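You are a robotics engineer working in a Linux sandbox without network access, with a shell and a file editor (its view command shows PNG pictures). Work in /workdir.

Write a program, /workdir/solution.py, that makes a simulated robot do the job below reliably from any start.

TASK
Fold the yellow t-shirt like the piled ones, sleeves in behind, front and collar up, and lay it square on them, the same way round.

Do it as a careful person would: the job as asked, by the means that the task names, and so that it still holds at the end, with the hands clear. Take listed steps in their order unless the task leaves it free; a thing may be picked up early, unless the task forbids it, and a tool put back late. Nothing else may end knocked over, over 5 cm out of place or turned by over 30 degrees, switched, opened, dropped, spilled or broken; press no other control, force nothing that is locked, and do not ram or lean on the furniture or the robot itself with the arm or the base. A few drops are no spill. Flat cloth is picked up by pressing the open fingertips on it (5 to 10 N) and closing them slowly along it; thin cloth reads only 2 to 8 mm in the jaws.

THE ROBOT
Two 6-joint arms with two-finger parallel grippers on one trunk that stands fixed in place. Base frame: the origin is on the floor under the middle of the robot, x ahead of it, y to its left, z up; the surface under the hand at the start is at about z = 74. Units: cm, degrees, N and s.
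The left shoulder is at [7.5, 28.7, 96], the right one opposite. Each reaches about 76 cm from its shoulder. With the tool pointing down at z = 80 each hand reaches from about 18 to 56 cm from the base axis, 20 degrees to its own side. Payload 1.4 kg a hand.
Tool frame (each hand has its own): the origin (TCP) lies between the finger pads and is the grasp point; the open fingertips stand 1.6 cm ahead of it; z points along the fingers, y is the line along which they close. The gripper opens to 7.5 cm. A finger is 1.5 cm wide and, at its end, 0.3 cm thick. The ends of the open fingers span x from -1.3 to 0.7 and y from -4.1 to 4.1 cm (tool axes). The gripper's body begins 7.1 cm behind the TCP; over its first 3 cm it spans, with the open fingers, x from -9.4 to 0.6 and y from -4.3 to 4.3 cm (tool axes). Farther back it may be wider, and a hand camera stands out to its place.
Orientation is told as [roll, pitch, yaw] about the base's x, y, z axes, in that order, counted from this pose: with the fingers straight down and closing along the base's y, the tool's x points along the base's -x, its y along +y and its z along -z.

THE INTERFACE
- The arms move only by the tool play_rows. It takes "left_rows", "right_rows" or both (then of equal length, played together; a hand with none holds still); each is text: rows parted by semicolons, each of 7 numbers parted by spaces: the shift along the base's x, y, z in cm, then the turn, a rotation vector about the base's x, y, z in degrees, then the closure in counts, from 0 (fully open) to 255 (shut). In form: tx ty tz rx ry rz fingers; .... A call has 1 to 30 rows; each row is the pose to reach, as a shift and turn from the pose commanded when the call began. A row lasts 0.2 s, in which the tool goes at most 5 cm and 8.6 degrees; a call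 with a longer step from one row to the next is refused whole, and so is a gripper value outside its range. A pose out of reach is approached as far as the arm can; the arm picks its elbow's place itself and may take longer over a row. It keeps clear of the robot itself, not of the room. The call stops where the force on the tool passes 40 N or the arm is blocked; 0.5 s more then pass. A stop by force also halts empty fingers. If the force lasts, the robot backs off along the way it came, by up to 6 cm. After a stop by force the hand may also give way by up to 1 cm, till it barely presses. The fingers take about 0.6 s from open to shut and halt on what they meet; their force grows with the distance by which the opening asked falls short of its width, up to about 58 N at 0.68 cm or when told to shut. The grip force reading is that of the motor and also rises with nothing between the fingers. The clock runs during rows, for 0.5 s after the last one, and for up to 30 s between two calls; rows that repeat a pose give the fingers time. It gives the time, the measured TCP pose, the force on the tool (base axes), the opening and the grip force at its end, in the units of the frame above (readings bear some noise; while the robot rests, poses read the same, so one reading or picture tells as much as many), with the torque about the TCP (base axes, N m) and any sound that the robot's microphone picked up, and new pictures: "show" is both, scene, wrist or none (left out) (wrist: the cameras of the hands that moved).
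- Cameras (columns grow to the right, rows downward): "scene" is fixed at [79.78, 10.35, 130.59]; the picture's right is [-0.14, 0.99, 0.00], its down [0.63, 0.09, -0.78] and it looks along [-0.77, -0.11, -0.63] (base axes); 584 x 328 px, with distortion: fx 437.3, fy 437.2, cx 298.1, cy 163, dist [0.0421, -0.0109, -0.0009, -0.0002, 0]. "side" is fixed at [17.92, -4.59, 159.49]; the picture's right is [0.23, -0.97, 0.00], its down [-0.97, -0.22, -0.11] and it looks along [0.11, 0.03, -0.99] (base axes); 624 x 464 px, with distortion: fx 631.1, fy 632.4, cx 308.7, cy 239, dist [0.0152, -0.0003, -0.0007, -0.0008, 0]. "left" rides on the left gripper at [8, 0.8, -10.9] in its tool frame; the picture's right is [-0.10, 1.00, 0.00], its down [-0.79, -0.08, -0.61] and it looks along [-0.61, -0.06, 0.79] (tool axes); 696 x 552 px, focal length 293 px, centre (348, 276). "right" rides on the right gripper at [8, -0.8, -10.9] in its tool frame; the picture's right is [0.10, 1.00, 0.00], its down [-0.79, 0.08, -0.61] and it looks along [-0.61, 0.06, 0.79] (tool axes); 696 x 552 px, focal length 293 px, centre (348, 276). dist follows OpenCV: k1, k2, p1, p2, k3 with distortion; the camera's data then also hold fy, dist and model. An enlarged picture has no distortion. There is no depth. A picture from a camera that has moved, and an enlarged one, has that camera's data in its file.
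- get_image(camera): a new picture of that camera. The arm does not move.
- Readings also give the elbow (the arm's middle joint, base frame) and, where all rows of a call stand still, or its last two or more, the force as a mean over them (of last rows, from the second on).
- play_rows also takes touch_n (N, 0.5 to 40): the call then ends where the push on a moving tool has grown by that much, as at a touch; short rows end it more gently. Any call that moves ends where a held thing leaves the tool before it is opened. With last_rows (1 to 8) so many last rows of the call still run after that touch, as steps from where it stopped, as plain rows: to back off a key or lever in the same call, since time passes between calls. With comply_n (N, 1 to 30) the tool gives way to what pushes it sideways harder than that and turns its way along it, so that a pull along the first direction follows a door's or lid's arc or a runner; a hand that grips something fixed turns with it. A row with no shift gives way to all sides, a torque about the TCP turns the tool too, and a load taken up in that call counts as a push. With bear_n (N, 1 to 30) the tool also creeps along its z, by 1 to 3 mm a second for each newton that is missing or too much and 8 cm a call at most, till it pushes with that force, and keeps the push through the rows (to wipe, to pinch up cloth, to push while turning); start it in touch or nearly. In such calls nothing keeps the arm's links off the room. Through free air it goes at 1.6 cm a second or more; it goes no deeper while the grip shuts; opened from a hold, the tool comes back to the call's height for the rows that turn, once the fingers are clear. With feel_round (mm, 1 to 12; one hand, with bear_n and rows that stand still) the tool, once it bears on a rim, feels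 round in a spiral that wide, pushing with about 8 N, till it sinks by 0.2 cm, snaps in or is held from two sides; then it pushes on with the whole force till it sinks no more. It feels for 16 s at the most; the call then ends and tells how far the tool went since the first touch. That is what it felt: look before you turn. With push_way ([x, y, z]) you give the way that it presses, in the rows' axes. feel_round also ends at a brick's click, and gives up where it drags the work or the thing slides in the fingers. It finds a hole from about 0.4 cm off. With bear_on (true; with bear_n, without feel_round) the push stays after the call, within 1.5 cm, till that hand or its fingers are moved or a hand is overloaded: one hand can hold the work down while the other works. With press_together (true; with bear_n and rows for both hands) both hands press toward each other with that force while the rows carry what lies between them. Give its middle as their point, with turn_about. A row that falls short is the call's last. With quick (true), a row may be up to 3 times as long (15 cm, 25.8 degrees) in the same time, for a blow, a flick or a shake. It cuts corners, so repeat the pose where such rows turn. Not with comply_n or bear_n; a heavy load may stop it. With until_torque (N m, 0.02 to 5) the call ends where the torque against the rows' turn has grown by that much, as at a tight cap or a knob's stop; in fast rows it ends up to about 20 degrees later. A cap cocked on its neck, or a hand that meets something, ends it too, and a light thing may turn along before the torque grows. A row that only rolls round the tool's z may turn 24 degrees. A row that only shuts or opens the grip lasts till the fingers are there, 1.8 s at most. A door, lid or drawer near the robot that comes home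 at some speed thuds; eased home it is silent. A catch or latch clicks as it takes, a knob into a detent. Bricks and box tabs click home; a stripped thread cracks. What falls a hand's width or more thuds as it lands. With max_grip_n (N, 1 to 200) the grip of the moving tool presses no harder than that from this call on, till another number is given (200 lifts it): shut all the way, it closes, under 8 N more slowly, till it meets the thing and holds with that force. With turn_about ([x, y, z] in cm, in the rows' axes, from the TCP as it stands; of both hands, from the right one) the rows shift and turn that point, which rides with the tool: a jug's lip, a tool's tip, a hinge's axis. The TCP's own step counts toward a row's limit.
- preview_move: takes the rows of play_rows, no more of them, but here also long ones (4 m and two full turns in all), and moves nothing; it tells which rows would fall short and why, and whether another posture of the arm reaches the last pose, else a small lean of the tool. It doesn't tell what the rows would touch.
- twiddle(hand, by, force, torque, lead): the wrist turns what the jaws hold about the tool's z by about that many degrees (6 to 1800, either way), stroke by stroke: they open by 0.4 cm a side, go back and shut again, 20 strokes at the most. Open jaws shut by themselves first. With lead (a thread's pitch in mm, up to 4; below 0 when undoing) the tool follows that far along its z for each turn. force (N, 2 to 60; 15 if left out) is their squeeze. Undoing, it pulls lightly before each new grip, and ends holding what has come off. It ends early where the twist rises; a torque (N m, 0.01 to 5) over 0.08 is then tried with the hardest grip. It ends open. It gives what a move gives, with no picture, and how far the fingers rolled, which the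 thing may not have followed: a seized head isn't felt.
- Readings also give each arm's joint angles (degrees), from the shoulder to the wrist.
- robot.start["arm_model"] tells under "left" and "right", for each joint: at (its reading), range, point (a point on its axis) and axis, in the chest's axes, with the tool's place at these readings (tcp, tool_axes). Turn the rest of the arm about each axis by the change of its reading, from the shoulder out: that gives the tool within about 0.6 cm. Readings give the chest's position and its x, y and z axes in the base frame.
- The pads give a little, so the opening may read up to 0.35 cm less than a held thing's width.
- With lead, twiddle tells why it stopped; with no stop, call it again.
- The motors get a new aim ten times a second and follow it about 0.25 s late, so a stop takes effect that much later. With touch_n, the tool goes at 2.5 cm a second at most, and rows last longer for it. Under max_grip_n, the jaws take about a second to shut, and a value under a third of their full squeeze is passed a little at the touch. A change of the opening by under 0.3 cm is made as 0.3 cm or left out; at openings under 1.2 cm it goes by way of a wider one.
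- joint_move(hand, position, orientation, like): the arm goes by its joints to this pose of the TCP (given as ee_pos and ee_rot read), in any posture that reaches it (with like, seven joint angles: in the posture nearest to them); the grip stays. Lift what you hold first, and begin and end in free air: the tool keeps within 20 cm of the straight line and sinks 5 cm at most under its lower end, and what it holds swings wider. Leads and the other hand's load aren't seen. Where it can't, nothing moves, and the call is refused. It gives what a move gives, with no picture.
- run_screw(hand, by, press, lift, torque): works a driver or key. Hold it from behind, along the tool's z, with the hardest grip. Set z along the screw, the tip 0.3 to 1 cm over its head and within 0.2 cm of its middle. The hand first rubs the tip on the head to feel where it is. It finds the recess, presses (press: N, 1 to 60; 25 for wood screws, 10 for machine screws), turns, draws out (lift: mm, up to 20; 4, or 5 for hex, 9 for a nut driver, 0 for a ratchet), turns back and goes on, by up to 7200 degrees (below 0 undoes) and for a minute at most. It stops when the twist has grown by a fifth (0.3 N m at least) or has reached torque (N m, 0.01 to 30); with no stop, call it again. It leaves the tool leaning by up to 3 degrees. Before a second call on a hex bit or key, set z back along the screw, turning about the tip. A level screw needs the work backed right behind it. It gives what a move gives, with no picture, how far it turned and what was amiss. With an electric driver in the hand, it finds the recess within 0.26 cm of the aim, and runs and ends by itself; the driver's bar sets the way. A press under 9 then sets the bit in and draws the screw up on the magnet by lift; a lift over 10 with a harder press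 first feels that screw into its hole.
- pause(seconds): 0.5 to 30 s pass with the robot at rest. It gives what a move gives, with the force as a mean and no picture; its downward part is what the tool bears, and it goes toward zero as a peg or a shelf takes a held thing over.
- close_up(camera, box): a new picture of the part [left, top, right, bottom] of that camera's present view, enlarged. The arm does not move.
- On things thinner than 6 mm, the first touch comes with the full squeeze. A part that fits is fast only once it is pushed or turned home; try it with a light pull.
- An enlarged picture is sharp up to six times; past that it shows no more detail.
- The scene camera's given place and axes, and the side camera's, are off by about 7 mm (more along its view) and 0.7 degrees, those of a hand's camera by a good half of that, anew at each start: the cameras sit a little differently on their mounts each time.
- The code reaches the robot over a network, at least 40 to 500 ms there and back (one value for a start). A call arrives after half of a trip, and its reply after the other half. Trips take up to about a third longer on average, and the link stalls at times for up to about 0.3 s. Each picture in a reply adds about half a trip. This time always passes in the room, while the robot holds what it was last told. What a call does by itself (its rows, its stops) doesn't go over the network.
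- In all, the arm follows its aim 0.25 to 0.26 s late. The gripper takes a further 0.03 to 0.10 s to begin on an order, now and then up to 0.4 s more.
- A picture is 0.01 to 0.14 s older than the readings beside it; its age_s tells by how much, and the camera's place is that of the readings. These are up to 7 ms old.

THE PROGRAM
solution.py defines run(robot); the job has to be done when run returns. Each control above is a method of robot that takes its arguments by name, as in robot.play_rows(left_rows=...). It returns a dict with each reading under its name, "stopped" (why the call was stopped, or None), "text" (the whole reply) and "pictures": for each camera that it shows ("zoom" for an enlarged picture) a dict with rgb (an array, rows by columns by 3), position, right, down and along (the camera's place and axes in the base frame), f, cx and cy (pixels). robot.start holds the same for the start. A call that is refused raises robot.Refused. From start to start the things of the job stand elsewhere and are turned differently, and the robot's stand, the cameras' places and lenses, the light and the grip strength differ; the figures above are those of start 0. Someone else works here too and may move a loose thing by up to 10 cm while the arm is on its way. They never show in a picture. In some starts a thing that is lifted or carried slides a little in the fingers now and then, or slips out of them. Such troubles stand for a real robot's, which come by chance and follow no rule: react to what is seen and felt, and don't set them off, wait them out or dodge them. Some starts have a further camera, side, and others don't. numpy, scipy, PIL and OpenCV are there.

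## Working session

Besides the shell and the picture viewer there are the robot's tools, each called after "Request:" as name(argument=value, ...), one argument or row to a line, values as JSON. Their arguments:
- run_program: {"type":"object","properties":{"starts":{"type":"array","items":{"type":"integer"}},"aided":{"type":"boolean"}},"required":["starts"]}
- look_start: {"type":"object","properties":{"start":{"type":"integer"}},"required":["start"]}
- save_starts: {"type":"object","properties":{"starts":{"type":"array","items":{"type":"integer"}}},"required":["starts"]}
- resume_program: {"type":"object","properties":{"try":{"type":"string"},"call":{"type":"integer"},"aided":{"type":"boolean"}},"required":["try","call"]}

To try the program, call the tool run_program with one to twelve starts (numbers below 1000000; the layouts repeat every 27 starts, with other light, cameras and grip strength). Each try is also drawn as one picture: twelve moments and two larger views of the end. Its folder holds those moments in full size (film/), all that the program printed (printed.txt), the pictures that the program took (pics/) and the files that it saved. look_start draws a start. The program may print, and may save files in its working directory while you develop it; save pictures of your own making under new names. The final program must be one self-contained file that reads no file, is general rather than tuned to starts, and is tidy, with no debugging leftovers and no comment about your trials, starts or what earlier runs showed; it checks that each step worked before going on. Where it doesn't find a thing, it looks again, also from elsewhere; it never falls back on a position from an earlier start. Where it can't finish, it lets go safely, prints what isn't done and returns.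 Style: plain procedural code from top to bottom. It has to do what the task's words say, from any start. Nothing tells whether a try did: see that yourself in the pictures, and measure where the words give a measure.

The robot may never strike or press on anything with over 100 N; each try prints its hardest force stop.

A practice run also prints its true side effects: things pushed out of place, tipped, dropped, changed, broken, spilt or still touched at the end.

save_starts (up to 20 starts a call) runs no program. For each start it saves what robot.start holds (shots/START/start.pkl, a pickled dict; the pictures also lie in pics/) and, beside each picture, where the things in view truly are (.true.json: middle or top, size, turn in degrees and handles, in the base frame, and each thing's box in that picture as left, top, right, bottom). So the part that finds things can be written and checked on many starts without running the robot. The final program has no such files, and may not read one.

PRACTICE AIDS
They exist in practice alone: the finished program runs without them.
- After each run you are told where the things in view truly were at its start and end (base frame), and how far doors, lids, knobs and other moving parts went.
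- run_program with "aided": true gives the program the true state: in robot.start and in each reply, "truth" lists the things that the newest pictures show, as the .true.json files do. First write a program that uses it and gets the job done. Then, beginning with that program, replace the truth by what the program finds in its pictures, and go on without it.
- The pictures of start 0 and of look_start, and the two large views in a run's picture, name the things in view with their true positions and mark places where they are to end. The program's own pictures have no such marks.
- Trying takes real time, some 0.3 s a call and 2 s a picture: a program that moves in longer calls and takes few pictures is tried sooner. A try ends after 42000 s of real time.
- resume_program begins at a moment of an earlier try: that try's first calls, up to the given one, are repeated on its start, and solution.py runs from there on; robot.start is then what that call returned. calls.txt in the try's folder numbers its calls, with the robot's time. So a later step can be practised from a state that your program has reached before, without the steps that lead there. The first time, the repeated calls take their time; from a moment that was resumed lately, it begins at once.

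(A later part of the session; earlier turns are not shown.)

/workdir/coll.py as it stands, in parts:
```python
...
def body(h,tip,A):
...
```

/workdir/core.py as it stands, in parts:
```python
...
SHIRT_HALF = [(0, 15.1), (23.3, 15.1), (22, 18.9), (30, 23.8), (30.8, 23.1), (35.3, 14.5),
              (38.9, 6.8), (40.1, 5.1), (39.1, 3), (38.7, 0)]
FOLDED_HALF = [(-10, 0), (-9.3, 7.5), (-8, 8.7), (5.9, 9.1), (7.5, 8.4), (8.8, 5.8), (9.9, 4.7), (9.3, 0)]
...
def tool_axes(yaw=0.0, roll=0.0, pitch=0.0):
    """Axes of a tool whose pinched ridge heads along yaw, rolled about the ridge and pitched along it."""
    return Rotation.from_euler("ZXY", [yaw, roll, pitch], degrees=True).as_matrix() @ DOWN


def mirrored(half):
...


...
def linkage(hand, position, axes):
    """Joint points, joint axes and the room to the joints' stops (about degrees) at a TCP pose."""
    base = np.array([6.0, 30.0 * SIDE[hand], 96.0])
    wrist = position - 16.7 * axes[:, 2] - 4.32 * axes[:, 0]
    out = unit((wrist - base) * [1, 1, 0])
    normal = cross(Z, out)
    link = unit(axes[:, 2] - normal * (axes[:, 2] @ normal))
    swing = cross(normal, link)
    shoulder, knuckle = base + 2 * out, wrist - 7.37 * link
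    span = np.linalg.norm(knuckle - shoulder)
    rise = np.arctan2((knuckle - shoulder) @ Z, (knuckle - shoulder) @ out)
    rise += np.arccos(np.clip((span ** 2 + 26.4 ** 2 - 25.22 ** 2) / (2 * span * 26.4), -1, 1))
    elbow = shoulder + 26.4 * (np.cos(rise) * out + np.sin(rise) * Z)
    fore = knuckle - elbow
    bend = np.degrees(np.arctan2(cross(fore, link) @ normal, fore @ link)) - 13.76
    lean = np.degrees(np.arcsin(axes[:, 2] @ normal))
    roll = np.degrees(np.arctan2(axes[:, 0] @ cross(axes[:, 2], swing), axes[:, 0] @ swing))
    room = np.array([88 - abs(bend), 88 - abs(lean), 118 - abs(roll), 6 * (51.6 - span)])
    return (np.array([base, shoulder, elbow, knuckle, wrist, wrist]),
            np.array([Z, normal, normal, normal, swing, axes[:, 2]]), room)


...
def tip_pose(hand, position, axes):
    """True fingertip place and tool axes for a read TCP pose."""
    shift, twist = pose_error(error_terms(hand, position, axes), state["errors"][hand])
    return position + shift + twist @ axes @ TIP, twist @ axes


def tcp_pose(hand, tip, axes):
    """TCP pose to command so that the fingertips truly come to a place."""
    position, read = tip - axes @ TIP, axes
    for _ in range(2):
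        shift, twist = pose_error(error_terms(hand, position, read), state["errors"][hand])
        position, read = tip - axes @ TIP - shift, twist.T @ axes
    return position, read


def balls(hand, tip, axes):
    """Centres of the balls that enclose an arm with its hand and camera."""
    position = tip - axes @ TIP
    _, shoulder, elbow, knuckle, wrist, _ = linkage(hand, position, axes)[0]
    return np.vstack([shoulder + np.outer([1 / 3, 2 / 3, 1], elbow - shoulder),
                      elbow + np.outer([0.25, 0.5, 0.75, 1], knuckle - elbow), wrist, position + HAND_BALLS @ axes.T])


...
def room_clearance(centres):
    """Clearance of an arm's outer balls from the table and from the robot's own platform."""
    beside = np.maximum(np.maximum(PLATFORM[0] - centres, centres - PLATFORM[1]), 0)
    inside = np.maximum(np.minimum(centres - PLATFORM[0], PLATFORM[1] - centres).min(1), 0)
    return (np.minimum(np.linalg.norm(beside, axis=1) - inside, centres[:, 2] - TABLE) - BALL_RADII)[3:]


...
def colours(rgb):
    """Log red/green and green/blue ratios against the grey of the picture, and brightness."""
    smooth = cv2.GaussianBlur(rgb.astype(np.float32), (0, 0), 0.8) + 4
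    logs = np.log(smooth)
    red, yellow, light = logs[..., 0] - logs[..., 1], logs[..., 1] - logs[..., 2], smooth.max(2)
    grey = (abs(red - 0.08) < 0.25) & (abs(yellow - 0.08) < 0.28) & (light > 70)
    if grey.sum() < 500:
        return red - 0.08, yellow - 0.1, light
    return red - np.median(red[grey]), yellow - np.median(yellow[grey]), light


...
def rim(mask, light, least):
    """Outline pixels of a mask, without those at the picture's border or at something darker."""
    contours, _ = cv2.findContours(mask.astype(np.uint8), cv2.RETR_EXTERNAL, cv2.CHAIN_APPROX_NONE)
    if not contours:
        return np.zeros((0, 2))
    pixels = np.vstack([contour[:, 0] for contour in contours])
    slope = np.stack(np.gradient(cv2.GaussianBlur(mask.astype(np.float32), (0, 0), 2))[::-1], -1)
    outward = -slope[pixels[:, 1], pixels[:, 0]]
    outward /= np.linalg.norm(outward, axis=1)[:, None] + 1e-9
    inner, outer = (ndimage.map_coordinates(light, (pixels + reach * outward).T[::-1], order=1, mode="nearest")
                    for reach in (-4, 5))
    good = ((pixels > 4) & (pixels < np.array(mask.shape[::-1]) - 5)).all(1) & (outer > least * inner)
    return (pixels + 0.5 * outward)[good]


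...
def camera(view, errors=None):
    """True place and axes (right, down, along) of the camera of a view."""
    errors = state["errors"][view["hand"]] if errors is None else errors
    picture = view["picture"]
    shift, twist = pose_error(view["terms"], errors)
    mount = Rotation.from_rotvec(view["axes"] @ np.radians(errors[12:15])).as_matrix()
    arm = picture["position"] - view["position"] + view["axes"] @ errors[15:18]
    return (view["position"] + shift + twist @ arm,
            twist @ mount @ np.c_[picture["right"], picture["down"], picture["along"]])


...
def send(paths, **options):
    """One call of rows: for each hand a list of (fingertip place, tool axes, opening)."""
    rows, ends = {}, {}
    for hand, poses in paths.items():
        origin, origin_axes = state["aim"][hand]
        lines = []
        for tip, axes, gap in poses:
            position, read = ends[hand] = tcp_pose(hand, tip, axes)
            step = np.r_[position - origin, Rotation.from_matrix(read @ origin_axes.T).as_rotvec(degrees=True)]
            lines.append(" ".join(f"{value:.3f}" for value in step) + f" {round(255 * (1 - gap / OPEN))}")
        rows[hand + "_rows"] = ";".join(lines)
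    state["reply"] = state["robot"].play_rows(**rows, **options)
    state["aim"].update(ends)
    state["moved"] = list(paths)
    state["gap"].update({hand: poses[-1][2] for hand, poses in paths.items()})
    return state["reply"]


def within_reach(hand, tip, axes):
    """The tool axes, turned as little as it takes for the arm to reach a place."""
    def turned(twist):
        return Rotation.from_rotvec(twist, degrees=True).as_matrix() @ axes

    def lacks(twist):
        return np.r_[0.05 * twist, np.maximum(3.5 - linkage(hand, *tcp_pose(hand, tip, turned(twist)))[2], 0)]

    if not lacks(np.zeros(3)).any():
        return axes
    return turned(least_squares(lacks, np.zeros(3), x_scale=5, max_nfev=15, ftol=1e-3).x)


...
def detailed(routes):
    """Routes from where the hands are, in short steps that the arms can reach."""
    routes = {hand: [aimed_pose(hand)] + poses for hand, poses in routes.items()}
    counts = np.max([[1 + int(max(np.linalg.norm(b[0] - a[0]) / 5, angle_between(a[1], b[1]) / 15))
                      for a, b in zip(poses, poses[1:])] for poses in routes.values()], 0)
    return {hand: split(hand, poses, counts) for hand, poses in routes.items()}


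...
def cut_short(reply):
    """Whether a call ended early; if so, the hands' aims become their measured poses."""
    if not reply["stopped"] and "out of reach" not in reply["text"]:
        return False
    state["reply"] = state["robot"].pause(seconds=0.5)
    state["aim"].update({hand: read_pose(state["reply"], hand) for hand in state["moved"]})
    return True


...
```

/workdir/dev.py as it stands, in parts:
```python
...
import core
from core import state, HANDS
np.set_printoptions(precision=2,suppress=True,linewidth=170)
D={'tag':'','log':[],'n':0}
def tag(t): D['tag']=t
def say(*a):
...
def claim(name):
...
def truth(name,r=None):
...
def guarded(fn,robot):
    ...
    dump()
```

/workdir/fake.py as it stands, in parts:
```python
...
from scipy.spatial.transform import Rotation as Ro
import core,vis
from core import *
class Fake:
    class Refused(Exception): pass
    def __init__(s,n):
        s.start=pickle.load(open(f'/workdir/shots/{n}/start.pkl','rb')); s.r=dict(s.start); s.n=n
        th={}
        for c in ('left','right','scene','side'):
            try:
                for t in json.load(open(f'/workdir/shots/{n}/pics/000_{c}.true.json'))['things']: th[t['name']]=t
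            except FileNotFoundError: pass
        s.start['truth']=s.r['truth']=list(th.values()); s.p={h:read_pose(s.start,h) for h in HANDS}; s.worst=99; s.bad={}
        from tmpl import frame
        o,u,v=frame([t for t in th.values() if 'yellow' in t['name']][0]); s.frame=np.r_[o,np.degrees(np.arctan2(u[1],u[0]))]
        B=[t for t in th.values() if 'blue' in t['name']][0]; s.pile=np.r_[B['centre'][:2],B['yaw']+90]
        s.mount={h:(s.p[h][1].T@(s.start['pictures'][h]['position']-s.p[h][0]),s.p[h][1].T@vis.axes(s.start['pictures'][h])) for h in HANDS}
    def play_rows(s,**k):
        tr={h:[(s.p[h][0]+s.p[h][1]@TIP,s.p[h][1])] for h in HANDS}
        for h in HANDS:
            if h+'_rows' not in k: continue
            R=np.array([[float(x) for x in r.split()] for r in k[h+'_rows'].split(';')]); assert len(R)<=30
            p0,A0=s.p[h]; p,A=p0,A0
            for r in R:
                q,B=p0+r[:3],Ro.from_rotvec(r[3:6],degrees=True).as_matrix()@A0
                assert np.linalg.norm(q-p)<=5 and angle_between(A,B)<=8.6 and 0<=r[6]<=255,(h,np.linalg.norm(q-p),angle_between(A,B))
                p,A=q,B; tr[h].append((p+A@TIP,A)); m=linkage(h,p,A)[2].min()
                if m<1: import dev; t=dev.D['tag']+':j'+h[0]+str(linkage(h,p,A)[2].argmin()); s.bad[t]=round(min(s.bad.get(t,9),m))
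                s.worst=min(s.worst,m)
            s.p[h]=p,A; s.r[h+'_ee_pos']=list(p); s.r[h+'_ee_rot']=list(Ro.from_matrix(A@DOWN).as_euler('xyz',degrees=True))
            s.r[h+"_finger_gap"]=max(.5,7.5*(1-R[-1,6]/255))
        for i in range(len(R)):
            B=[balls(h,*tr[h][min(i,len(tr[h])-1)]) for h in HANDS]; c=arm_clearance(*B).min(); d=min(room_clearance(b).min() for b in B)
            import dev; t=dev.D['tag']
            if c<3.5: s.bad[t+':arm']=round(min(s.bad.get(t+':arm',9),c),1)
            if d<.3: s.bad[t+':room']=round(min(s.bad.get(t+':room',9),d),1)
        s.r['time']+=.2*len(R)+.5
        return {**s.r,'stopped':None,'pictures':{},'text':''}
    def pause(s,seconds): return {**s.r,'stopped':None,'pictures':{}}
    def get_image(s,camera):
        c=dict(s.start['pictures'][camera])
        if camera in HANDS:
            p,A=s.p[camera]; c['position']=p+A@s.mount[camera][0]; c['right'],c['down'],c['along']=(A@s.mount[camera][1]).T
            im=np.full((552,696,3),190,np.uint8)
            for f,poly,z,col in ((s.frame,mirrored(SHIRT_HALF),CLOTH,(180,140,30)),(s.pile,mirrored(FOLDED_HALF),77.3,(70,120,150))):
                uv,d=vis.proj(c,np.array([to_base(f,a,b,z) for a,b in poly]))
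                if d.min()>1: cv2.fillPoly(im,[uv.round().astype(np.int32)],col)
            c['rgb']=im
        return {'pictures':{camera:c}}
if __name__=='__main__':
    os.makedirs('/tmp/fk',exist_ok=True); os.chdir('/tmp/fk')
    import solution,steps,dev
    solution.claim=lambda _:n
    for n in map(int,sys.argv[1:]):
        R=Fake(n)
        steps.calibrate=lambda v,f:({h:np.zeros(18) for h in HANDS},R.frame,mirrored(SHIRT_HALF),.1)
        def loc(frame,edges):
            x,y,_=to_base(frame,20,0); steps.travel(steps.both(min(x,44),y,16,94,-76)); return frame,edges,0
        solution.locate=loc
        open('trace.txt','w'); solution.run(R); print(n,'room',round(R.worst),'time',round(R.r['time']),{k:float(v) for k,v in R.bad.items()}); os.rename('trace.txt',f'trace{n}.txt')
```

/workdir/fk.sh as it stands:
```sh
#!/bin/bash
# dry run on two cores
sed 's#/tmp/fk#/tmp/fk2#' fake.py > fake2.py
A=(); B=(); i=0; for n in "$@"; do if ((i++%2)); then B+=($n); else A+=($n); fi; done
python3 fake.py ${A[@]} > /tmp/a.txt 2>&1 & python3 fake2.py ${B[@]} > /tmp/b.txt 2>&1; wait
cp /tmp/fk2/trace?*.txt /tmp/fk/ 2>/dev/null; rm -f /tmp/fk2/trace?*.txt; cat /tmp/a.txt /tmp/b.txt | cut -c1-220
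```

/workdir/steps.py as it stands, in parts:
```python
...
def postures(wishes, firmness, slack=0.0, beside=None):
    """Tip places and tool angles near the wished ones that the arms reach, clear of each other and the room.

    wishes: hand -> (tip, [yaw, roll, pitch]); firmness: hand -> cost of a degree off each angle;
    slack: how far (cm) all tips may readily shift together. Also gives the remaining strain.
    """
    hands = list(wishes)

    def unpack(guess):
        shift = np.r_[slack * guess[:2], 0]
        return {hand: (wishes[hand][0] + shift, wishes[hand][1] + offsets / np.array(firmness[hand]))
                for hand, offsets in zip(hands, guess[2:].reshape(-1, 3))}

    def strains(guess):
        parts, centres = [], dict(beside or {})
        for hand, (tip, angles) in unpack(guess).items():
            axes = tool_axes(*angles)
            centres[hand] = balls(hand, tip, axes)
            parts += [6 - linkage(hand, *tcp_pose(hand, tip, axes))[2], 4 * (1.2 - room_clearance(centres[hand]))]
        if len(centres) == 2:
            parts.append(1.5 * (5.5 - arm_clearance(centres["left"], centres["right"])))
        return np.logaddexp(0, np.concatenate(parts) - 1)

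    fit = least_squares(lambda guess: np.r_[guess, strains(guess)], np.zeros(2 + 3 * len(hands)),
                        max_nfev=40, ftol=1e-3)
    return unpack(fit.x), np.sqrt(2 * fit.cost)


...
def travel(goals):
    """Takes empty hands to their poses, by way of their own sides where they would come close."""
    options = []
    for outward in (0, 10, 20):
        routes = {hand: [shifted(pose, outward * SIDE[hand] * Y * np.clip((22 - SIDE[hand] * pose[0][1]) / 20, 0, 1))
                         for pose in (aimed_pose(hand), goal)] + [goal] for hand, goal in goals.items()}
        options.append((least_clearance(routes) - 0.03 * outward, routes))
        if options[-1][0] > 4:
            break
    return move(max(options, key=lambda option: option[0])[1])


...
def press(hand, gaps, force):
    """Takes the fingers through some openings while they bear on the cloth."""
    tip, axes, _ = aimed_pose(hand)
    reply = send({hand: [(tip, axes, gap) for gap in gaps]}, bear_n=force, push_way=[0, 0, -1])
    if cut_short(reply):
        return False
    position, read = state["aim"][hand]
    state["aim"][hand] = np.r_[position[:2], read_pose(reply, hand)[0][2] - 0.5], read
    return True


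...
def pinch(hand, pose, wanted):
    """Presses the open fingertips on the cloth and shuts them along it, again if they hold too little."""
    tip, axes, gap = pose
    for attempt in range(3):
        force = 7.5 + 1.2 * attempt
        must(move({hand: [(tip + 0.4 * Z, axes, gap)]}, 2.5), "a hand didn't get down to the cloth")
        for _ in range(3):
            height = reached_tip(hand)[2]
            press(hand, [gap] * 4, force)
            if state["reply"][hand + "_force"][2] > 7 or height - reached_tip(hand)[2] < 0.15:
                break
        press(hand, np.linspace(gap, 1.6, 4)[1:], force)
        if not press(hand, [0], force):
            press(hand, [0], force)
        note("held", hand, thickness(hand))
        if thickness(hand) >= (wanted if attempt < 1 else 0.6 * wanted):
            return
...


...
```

View /workdir/v.png

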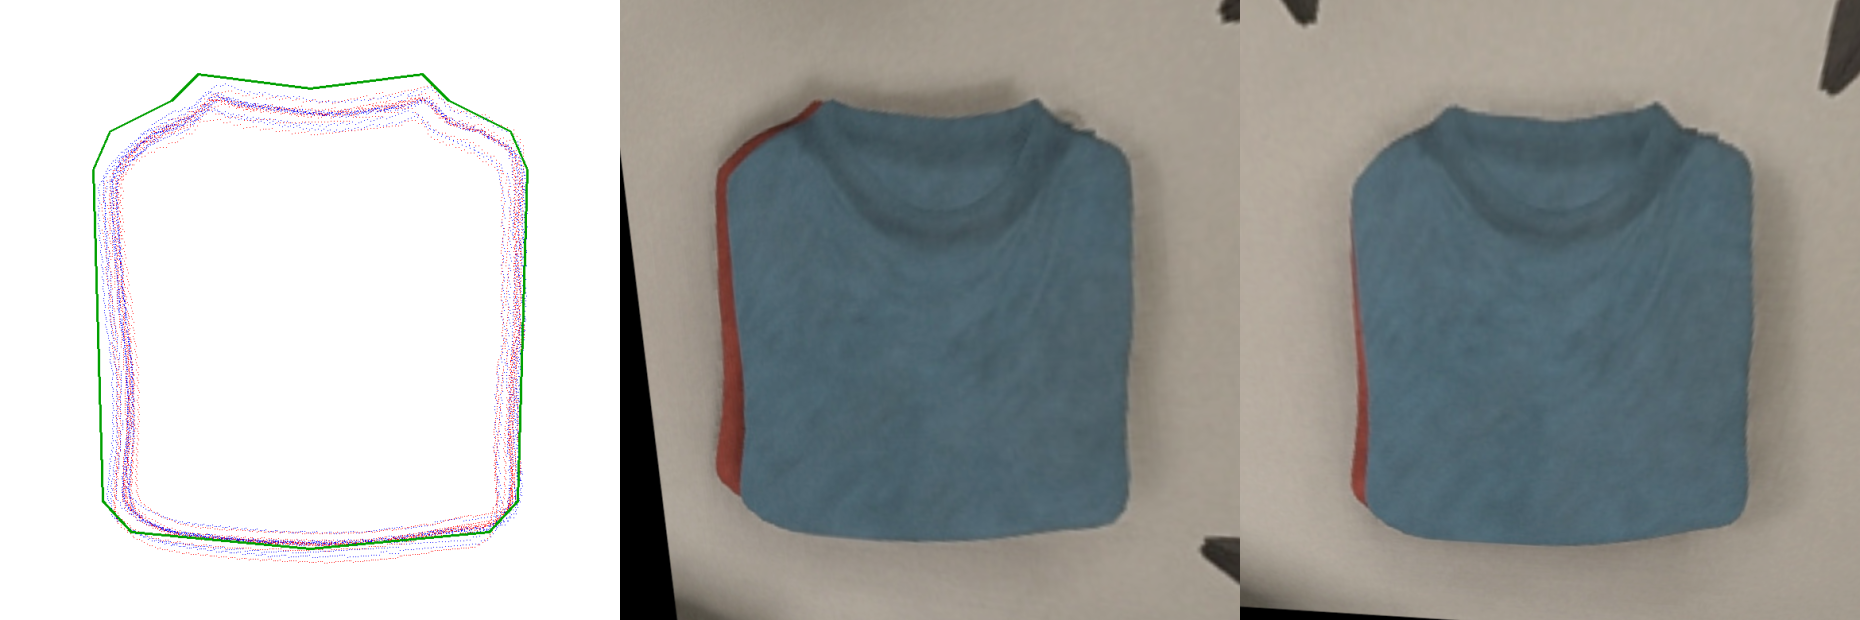

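```bash
cd /workdir && cat > final.py <<'E'
"""Folds the yellow t-shirt and lays it on the pile.

Each side is pinched along its fold line, lifted and laid down under the body. The strip is then lifted by its
middle, so that it hangs in half, and is laid on the pile collar first. Lengths are in cm and angles in degrees.
A frame is (x, y, heading); places in it are (along, across). A pose is (fingertip place, tool axes, opening).
"""
import cv2
import numpy as np
from scipy import ndimage
from scipy.optimize import least_squares
from scipy.spatial.transform import Rotation

HANDS = ("left", "right")
SIDE = {"left": 1, "right": -1}
X, Y, Z = np.eye(3)

# The robot.
DOWN = np.diag([-1.0, 1.0, -1.0])
TIP = np.array([0.0, 0.0, 1.6])
OPEN = 7.5
SHOULDER = {hand: np.array([6.0, 30.0 * SIDE[hand], 96.0]) for hand in HANDS}
PLATFORM = np.array([[-20, -42, 60], [16.3, 42, 85]])
HAND_BALLS = np.array([[-6.5, 2.5, -10], [-6.5, -2.5, -10], [-2, 2.5, -10], [-2, -2.5, -10], [4, 0, -11],
                       [8.3, 0, -11.5], [0, 0, -4]])
BALL_RADII = np.array([4, 4, 5, 4.5, 4.5, 4.5, 5.5, 4.5, 3.5, 3.5, 3.5, 3.5, 1.5, 2.7, 2.5])
# Usual size of an arm's errors: six joints, shifts in tool and base axes, the camera's turn and shift.
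ERROR_SPREAD = np.array([0.5, 1, 1, 2, 2, 3] + [0.5] * 3 + [0.6] * 3 + [0.4] * 3 + [0.35] * 3)
FIRM = 1e3

# The things: heights, and clockwise outlines about the middle of the flat shirt's hem and of a piled shirt.
TABLE = 74.0
CLOTH = TABLE + 0.25
PILE_RIM = TABLE + 3.3
PILE_TOP = TABLE + 4.0
HALF_SHIRT = np.array([(0, 15.1), (23.3, 15.1), (22, 18.9), (30, 23.8), (30.8, 23.1), (35.3, 14.5), (38.9, 6.8),
                       (40.1, 5.1), (39.1, 3)])
SHIRT = np.vstack([HALF_SHIRT, (38.7, 0), HALF_SHIRT[::-1] * [1, -1]])
PILE = np.array([(-9.8, 0), (-9.2, 6.3), (-7.8, 7.7), (-2.1, 7.6), (5.9, 8.2), (7.3, 6.7), (7.9, 5), (8.9, 4.1),
                 (8.2, -0.4), (8.9, -4.8), (7.9, -5.9), (7.3, -7.5), (6.4, -8.6), (-8.2, -8.4), (-9.1, -7.5)])
UNFOLDED = 30.0
LOOKOUTS = ((30, 0), (44, 0), (34, -20), (34, 20))

# The folds: by side, the fold line's distance from the middle and how high it is lifted.
FOLD_LINE = {-1: 7.8, 1: 8.5}
FOLD_HEIGHT = {-1: 15.9, 1: 14.3}
SIDE_GRIPS = (2.8, 34.0)
SIDE_GAP = 4.0
HALF_LINE = 18.9
HALF_GRIP = 4.5
HALF_GAP = 7.2
HANG = 17.6
TUCK = 27.0
LAID_GRIP = -7.2

state = {}


class Trouble(Exception):
    pass


def must(done, trouble):
    if not done:
        raise Trouble(trouble)


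# ---------------------------------------------------------------- geometry

def rotation(vector):
    return Rotation.from_rotvec(vector, degrees=True).as_matrix()


def turn_between(axes, other):
    return Rotation.from_matrix(other @ axes.T).as_rotvec(degrees=True)


def angle_between(axes, other):
    return np.linalg.norm(turn_between(axes, other))


def unit(vector):
    return vector / np.sqrt(vector @ vector)


def cross(a, b):
    return np.array([a[1] * b[2] - a[2] * b[1], a[2] * b[0] - a[0] * b[2], a[0] * b[1] - a[1] * b[0]])


def tool_axes(yaw=0.0, roll=0.0, pitch=0.0):
    """Axes of a tool whose pinched ridge heads along yaw, rolled about the ridge and pitched along it."""
    return Rotation.from_euler("ZXY", [yaw, roll, pitch], degrees=True).as_matrix() @ DOWN


def to_local(frame, points):
    return (points[..., :2] - frame[:2]) @ rotation(frame[2] * Z)[:2, :2]


def to_base(frame, along, across, z=TABLE):
    return np.array([frame[0], frame[1], z]) + rotation(frame[2] * Z) @ [along, across, 0]


def outside_by(points, polygon):
    """Signed distance of points from a polygon."""
    sides = np.roll(polygon, -1, 0) - polygon
    rel = points[:, None] - polygon
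    share = np.clip((rel * sides).sum(2) / (sides ** 2).sum(1), 0, 1)
    distance = np.linalg.norm(rel - share[..., None] * sides, axis=2).min(1)
    spans = (rel[..., 1] > 0) != (rel[..., 1] > sides[:, 1])
    right = (sides[:, 0] * rel[..., 1] - sides[:, 1] * rel[..., 0]) * sides[:, 1] > 0
    return np.where((spans & right).sum(1) % 2, -distance, distance)


# ---------------------------------------------------------------- arm model

def linkage(hand, position, axes):
    """Joint points, joint axes and the room to the joints' stops (about degrees) at a TCP pose."""
    base = SHOULDER[hand]
    wrist = position - 16.7 * axes[:, 2] - 4.32 * axes[:, 0]
    out = unit((wrist - base) * [1, 1, 0])
    normal = cross(Z, out)
    link = unit(axes[:, 2] - normal * (axes[:, 2] @ normal))
    swing = cross(normal, link)
    shoulder, knuckle = base + 2 * out, wrist - 7.37 * link
    span = np.linalg.norm(knuckle - shoulder)
    rise = np.arctan2((knuckle - shoulder) @ Z, (knuckle - shoulder) @ out)
    rise += np.arccos(np.clip((span ** 2 + 26.4 ** 2 - 25.22 ** 2) / (2 * span * 26.4), -1, 1))
    elbow = shoulder + 26.4 * (np.cos(rise) * out + np.sin(rise) * Z)
    fore = knuckle - elbow
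    bend = np.degrees(np.arctan2(cross(fore, link) @ normal, fore @ link)) - 13.76
    lean = np.degrees(np.arcsin(axes[:, 2] @ normal))
    roll = np.degrees(np.arctan2(axes[:, 0] @ cross(axes[:, 2], swing), axes[:, 0] @ swing))
    room = np.array([88 - abs(bend), 88 - abs(lean), 118 - abs(roll), 6 * (51.6 - span)])
    return (np.array([base, shoulder, elbow, knuckle, wrist, wrist]),
            np.array([Z, normal, normal, normal, swing, axes[:, 2]]), room)


def error_terms(hand, position, axes):
    """How the errors of an arm shift and turn its tool at a read pose."""
    points, joint_axes, _ = linkage(hand, position, axes)
    return np.c_[np.radians(cross(joint_axes.T, (position - points).T)), axes, np.eye(3)], joint_axes.T


def pose_error(terms, errors):
    return terms[0] @ errors[:12], rotation(terms[1] @ errors[:6])


def read_pose(reply, hand):
    turned = Rotation.from_euler("xyz", reply[hand + "_ee_rot"], degrees=True)
    return np.array(reply[hand + "_ee_pos"], float), turned.as_matrix() @ DOWN


def tip_pose(hand, position, axes):
    """True fingertip place and tool axes for a read TCP pose."""
    shift, twist = pose_error(error_terms(hand, position, axes), state["errors"][hand])
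    return position + shift + twist @ axes @ TIP, twist @ axes


def tcp_pose(hand, tip, axes):
    """TCP pose to command so that the fingertips truly come to a place."""
    position, read = tip - axes @ TIP, axes
    for _ in range(2):
        shift, twist = pose_error(error_terms(hand, position, read), state["errors"][hand])
        position, read = tip - axes @ TIP - shift, twist.T @ axes
    return position, read


def joint_room(hand, tip, axes):
    return linkage(hand, *tcp_pose(hand, tip, axes))[2]


def balls(hand, tip, axes):
    """Centres of the balls that enclose an arm with its hand and camera."""
    position = tip - axes @ TIP
    _, shoulder, elbow, knuckle, wrist, _ = linkage(hand, position, axes)[0]
    return np.vstack([shoulder + np.outer([1 / 3, 2 / 3, 1], elbow - shoulder),
                      elbow + np.outer([0.25, 0.5, 0.75, 1], knuckle - elbow), wrist, position + HAND_BALLS @ axes.T])


def arm_clearance(left, right):
    return (np.linalg.norm(left[:, None] - right, axis=2) - BALL_RADII[:, None] - BALL_RADII).min(1)


def room_clearance(centres):
    """Clearance of an arm's outer balls from the table and from the robot's own platform."""
    beside = np.maximum(np.maximum(PLATFORM[0] - centres, centres - PLATFORM[1]), 0)
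    inside = np.maximum(np.minimum(centres - PLATFORM[0], PLATFORM[1] - centres).min(1), 0)
    return (np.minimum(np.linalg.norm(beside, axis=1) - inside, centres[:, 2] - TABLE) - BALL_RADII)[3:]


def postures(wishes, firmness, slack=0.0):
    """Tip places and tool angles near the wished ones that the arms reach, clear of each other and the room.

    wishes: hand -> (tip, [yaw, roll, pitch]); firmness: hand -> cost of a degree off each angle;
    slack: how far all tips may readily shift together. Also gives the remaining strain.
    """
    def unpack(guess):
        shift = np.r_[slack * guess[:2], 0]
        return {hand: (tip + shift, angles + offsets / np.array(firmness[hand]))
                for (hand, (tip, angles)), offsets in zip(wishes.items(), guess[2:].reshape(-1, 3))}

    def strains(guess):
        parts, centres = [], []
        for hand, (tip, angles) in unpack(guess).items():
            axes = tool_axes(*angles)
            centres.append(balls(hand, tip, axes))
            parts += [6 - joint_room(hand, tip, axes), 4 * (1.2 - room_clearance(centres[-1]))]
        if len(centres) == 2:
            parts.append(1.5 * (5.5 - arm_clearance(*centres)))
        return np.r_[guess, np.logaddexp(0, np.concatenate(parts) - 1)]

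    fit = least_squares(strains, np.zeros(2 + 3 * len(wishes)), max_nfev=40, ftol=1e-3)
    return unpack(fit.x), np.sqrt(2 * fit.cost)


def posed(plan, gap):
    return {hand: (tip, tool_axes(*angles), gap) for hand, (tip, angles) in plan.items()}


def shifted(pose, shift, gap=None):
    return pose[0] + shift, pose[1], pose[2] if gap is None else gap


# ---------------------------------------------------------------- motion

def aimed_pose(hand):
    """The pose that a hand was last sent to."""
    return (*tip_pose(hand, *state["aim"][hand]), state["gap"][hand])


def reached_tip(hand):
    return tip_pose(hand, *read_pose(state["reply"], hand))[0]


def thickness(hand):
    return state["reply"][hand + "_finger_gap"]


def send(paths, **options):
    """Plays one row for each pose of the hands' paths; tells whether all rows ran."""
    rows, ends = {}, {}
    for hand, poses in paths.items():
        origin, origin_axes = state["aim"][hand]
        lines = []
        for tip, axes, gap in poses:
            position, read = ends[hand] = tcp_pose(hand, tip, axes)
            step = np.r_[position - origin, turn_between(origin_axes, read)]
            lines.append(" ".join(f"{value:.3f}" for value in step) + f" {round(255 * (1 - gap / OPEN))}")
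        rows[hand + "_rows"] = ";".join(lines)
    state["reply"] = reply = state["robot"].play_rows(**rows, **options)
    state["gap"].update({hand: poses[-1][2] for hand, poses in paths.items()})
    state["stopped"] = bool(reply["stopped"])
    whole = not state["stopped"] and "out of reach" not in reply["text"]
    if not whole:
        state["reply"] = state["robot"].pause(seconds=0.5)
        ends = {hand: read_pose(state["reply"], hand) for hand in paths}
    state["aim"].update(ends)
    return whole


def within_reach(hand, tip, axes):
    """The tool axes, turned as little as it takes for the arm to reach a place."""
    def lacks(twist):
        return np.r_[0.05 * twist, np.maximum(3.5 - joint_room(hand, tip, rotation(twist) @ axes), 0)]

    if not lacks(np.zeros(3)).any():
        return axes
    return rotation(least_squares(lacks, np.zeros(3), x_scale=5, max_nfev=15, ftol=1e-3).x) @ axes


def between(a, b, share):
    return a[0] + share * (b[0] - a[0]), rotation(share * turn_between(a[1], b[1])) @ a[1], a[2] + share * (b[2] - a[2])


def spans(routes, length, angle):
    """For each leg of the routes, how many steps of a length or angle the busier hand needs."""
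    return np.max([[max(np.linalg.norm(b[0] - a[0]) / length, angle_between(a[1], b[1]) / angle, 0.003)
                    for a, b in zip(poses, poses[1:])] for poses in routes.values()], 0)


def detailed(routes):
    """Routes from where the hands are, in short steps that the arms can reach."""
    routes = {hand: [aimed_pose(hand)] + poses for hand, poses in routes.items()}
    counts = spans(routes, 5, 15).astype(int) + 1
    for hand, poses in routes.items():
        steps = [between(a, b, share) for a, b, count in zip(poses, poses[1:], counts)
                 for share in np.arange(1, count + 1) / count]
        routes[hand] = poses[:1] + [(tip, within_reach(hand, tip, axes), gap) for tip, axes, gap in steps]
    return routes


def eased(routes, speed):
    """Paths, a pose for each row, that take the hands along their routes in step, gently at both ends."""
    routes = detailed(routes)
    marks = np.r_[0, np.cumsum(spans(routes, speed, 7.5))]
    count = int(np.ceil(marks[-1] + 1.8))
    pace = np.minimum(np.minimum(np.arange(count) + 1, count - np.arange(count)) / 2.7, 1)
    places = np.interp(np.cumsum(pace) / pace.sum() * marks[-1], marks, np.arange(len(marks)))
    legs = np.minimum(places.astype(int), len(marks) - 2)
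    return {hand: [between(poses[leg], poses[leg + 1], place - leg) for leg, place in zip(legs, places)]
            for hand, poses in routes.items()}


def move(routes, speed=4.2, attempts=3):
    """Moves the hands through their poses at a speed in cm a row; tells whether they got to the end."""
    paths = eased(routes, speed)
    count = len(next(iter(paths.values())))
    most = 30 if min(state["gap"].values()) > 0 else 8
    for rows in np.array_split(np.arange(count), -(-count // most)):
        if send({hand: poses[rows[0]:rows[-1] + 1] for hand, poses in paths.items()}):
            continue
        off = np.sum([[np.linalg.norm(tip - reached_tip(hand)) + angle_between(axes, aimed_pose(hand)[1]) / 8
                       for tip, axes, _ in poses] for hand, poses in paths.items()], 0)
        if off[-1] < 2:
            return True
        rest = min(rows[off[rows].argmin()] + 3, count - 1)
        return (attempts > 1 and not state["stopped"]
                and move({hand: poses[rest:] for hand, poses in paths.items()}, speed, attempts - 1))
    return True


def least_clearance(routes):
    routes = detailed(routes)
    count = max(map(len, routes.values()))
    left, right = ([balls(hand, *pose[:2]) for pose in routes.get(hand, [aimed_pose(hand)] * count)] for hand in HANDS)
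    return min(arm_clearance(*pair).min() for pair in zip(left, right))


def travel(goals):
    """Takes empty hands to their poses, by way of their own sides where they would come close."""
    options = []
    for outward in (0, 10, 20):
        routes = {hand: [shifted(pose, outward * SIDE[hand] * Y * np.clip((22 - SIDE[hand] * pose[0][1]) / 20, 0, 1))
                         for pose in (aimed_pose(hand), goal)] + [goal] for hand, goal in goals.items()}
        options.append((least_clearance(routes) - 0.03 * outward, routes))
        if options[-1][0] > 4:
            break
    return move(max(options, key=lambda option: option[0])[1])


def side_by_side(x, y, spread, z, yaw=0.0):
    """Mirrored poses of the two open hands."""
    return {hand: (np.array([x, y + SIDE[hand] * spread, z]), tool_axes(SIDE[hand] * yaw), OPEN) for hand in HANDS}


# ---------------------------------------------------------------- pictures

def camera(view, errors):
    """True place and axes (right, down, along) of the camera of a view."""
    picture = view["picture"]
    shift, twist = pose_error(view["terms"], errors)
    arm = picture["position"] - view["position"] + view["axes"] @ errors[15:18]
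    return (view["position"] + shift + twist @ arm,
            twist @ rotation(view["axes"] @ errors[12:15]) @ np.c_[picture["right"], picture["down"], picture["along"]])


def on_plane(view, pixels, z, errors=None):
    picture = view["picture"]
    place, axes = camera(view, state["errors"][view["hand"]] if errors is None else errors)
    rays = np.c_[(pixels - [picture["cx"], picture["cy"]]) / picture["f"], np.ones(len(pixels))] @ axes.T
    return place + rays * ((z - place[2]) / np.minimum(rays[:, 2], -0.05))[:, None]


def colours(rgb):
    """Log red/green and green/blue ratios against the grey of the picture, and brightness."""
    smooth = cv2.GaussianBlur(rgb.astype(np.float32), (0, 0), 0.8) + 4
    logs = np.log(smooth)
    red, yellow, light = logs[..., 0] - logs[..., 1], logs[..., 1] - logs[..., 2], smooth.max(2)
    grey = (abs(red - 0.08) < 0.25) & (abs(yellow - 0.08) < 0.28) & (light > 70)
    if grey.sum() < 500:
        return red - 0.08, yellow - 0.1, light
    return red - np.median(red[grey]), yellow - np.median(yellow[grey]), light


def blobs(view, mask, keep):
    """The parts of a mask that lie on the table and pass a test."""
    labels, count = ndimage.label(cv2.morphologyEx(mask.astype(np.uint8), cv2.MORPH_OPEN, np.ones((3, 3), np.uint8)))
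    found = np.zeros(mask.shape, bool)
    for number in np.flatnonzero(np.bincount(labels.ravel(), minlength=count + 1)[1:] > 60) + 1:
        blob = labels == number
        x, y, _ = on_plane(view, np.argwhere(blob).mean(0)[None, ::-1], TABLE + 1)[0]
        if 8 < x < 80 and abs(y) < 75 and keep(blob):
            found |= blob
    return found


def rim(mask, light, least):
    """Outline pixels of a mask, without those at the picture's border or at something darker."""
    mask = ndimage.binary_fill_holes(mask)
    contours, _ = cv2.findContours(mask.astype(np.uint8), cv2.RETR_EXTERNAL, cv2.CHAIN_APPROX_NONE)
    if not contours:
        return np.zeros((0, 2))
    pixels = np.vstack([contour[:, 0] for contour in contours])
    slope = np.stack(np.gradient(cv2.GaussianBlur(mask.astype(np.float32), (0, 0), 2))[::-1], -1)
    outward = -slope[pixels[:, 1], pixels[:, 0]]
    outward /= np.linalg.norm(outward, axis=1)[:, None] + 1e-9
    inner, outer = (ndimage.map_coordinates(light, (pixels + reach * outward).T[::-1], order=1, mode="nearest")
                    for reach in (-4, 5))
    good = ((pixels > 4) & (pixels < np.array(mask.shape[::-1]) - 5)).all(1) & (outer > least * inner)
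    return (pixels + 0.5 * outward)[good]


def make_view(reply, hand, picture):
    """A hand camera's picture with the inner and the outline pixels of the yellow shirt and of the pile's top."""
    position, axes = read_pose(reply, hand)
    red, yellow, light = colours(picture["rgb"])
    view = {"hand": hand, "picture": picture, "position": position, "axes": axes, "light": light,
            "terms": error_terms(hand, position, axes)}

    def is_yellow(blob):
        strength = np.median(yellow[blob])
        return strength > 0.55 and np.median(red[blob]) < 0.4 * strength

    shirt = blobs(view, (yellow > 0.38) & (red < 0.62 * yellow) & (red > -0.05), is_yellow)
    pile = blobs(view, (red < -0.22) & (yellow < 0.0) & (light > 40), lambda blob: blob.sum() > 400)
    covered = ndimage.maximum_filter(shirt, 11)
    view["shirt"] = np.argwhere(shirt[::3, ::3])[:, ::-1] * 3.0, rim(shirt, light, 0.72)
    view["pile"] = np.argwhere(pile[::3, ::3])[:, ::-1] * 3.0, rim(pile, light * ~(covered & ~pile), 0.45)
    return view


def look(hands=HANDS):
    return [make_view(state["reply"], hand, state["robot"].get_image(camera=hand)["pictures"][hand]) for hand in hands]


def shows(views, thing):
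    return sum(len(view[thing][1]) for view in views) > 150


def points_of(views, thing, z):
    """Inner and outline points of a thing that lies at a height."""
    return [np.vstack([on_plane(view, view[thing][part], z) for view in views]) for part in (0, 1)]


def thinned(items, count):
    return items[np.linspace(0, len(items) - 1, min(count, len(items))).astype(int)]


def fit_outline(polygon, inner, edge, headings):
    """Frame that lays a polygon over the inner and outline points of a thing, and how far most of these miss it."""
    inner, edge = thinned(inner, 150), thinned(edge, 200)

    def misses(frame):
        return np.r_[outside_by(to_local(frame, edge), polygon),
                     np.maximum(outside_by(to_local(frame, inner), polygon), 0)]

    moments = cv2.moments(polygon.astype(np.float32))
    middle = moments["m10"] / moments["m00"] * X
    fits = [least_squares(misses, np.r_[(np.median(inner, 0) - rotation(heading * Z) @ middle)[:2], heading],
                          loss="soft_l1", f_scale=0.3, max_nfev=20, x_scale=[1, 1, 3]) for heading in headings]
    best = min(fits, key=lambda fit: fit.cost)
    return np.r_[best.x[:2], (best.x[2] + 180) % 360 - 180], np.percentile(abs(best.fun[:len(edge)]), 85)


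# ---------------------------------------------------------------- calibration

def tip_pixels(view, errors):
    """Where the two open fingertips should show in a view."""
    picture = view["picture"]
    shift, twist = pose_error(view["terms"], errors)
    tips = view["position"] + shift + np.array([[0.65, -3.95, 1.6], [0.65, 3.95, 1.6]]) @ (twist @ view["axes"]).T
    place, axes = camera(view, errors)
    local = (tips - place) @ axes
    return local[:, :2] / local[:, 2:] * picture["f"] + [picture["cx"], picture["cy"]]


def seen_tip_pixels(views):
    """Where the two open fingertips show in the views of one hand."""
    light = np.max([view["light"] for view in views], 0)
    pixels = []
    for column, row in tip_pixels(views[0], np.zeros(18)).round().astype(int):
        patch = light[row - 30:row + 50, column - 35:column + 35]
        labels, _ = ndimage.label(patch < (np.percentile(patch, 8) + np.percentile(patch, 70)) / 2)
        rows, columns = np.nonzero(labels == np.bincount(labels[-1], labels[-1] > 0).argmax())
        pixels.append([columns[rows <= rows.min() + 2].mean() + column - 35, rows.min() + row - 30.5])
    return np.array(pixels)


def calibrate(views, frame):
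    """Fits both arms' errors and the flat shirt's place and size to its outline; gives its frame if all views agree."""
    samples = []
    for view in views:
        inner, edge = (pixels[outside_by(to_local(frame, on_plane(view, pixels, CLOTH)), SHIRT) < 12]
                       for pixels in view["shirt"])
        if len(edge) > 200:
            samples.append((view, thinned(edge, 60), thinned(inner, 25)))
    own = {hand: [view for view, _, _ in samples if view["hand"] == hand] for hand in HANDS}
    if min(map(len, own.values())) < 2:
        return None
    tips = {hand: seen_tip_pixels(own[hand]) for hand in HANDS}

    def unpack(guess):
        return SHIRT * (1 + 0.02 * guess[3:5]), dict(zip(HANDS, guess[5:].reshape(2, 18) * ERROR_SPREAD))

    def outline_misses(guess):
        outline, errors = unpack(guess)
        for view, edge, inner in samples:
            points = on_plane(view, np.vstack([edge, inner]), CLOTH, errors[view["hand"]])
            miss = outside_by(to_local(guess[:3], points), outline)
            yield miss[:len(edge)], np.maximum(miss[len(edge):], 0)

    def misses(guess, loose):
        errors = unpack(guess)[1]
        seen = np.concatenate([np.concatenate(pair) for pair in outline_misses(guess)]) / loose
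        off = np.ravel([tip_pixels(own[hand][0], errors[hand]) - tips[hand] for hand in HANDS])
        shifts = np.ravel([view["terms"][0] @ errors[view["hand"]][:12] for view, _, _ in samples])
        return np.r_[seen / (1 + 4 * seen ** 2) ** 0.25, off / (1 + off ** 2 / 4) ** 0.25, shifts / 0.9, guess[3:]]

    guess = np.r_[frame, np.zeros(38)]
    for loose in (4.0, 1.2, 0.35):
        guess = least_squares(misses, guess, args=(loose,), max_nfev=25, ftol=1e-4).x
    if max(np.median(abs(edge)) for edge, _ in outline_misses(guess)) > 0.35:
        return None
    state["outline"], state["errors"] = unpack(guess)
    return guess[:3]


# ---------------------------------------------------------------- finding things

def shirt_views(frame):
    """Views of the shirt from both of its sides."""
    x, y, _ = to_base(frame, 20, 0)
    travel(side_by_side(min(x, 44), y, 16, 94, -76))
    return look()


def survey():
    """Finds the flat shirt and calibrates the arms on it; gives its frame and the views taken."""
    for lookout in (None,) + LOOKOUTS:
        if lookout:
            travel(side_by_side(*lookout, 12, 99.5))
        views = look()
        if not shows(views, "shirt"):
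            continue
        frame, _ = fit_outline(SHIRT, *points_of(views, "shirt", CLOTH), (-40, 0, 40))
        x, y, _ = to_base(frame, 20, 0)
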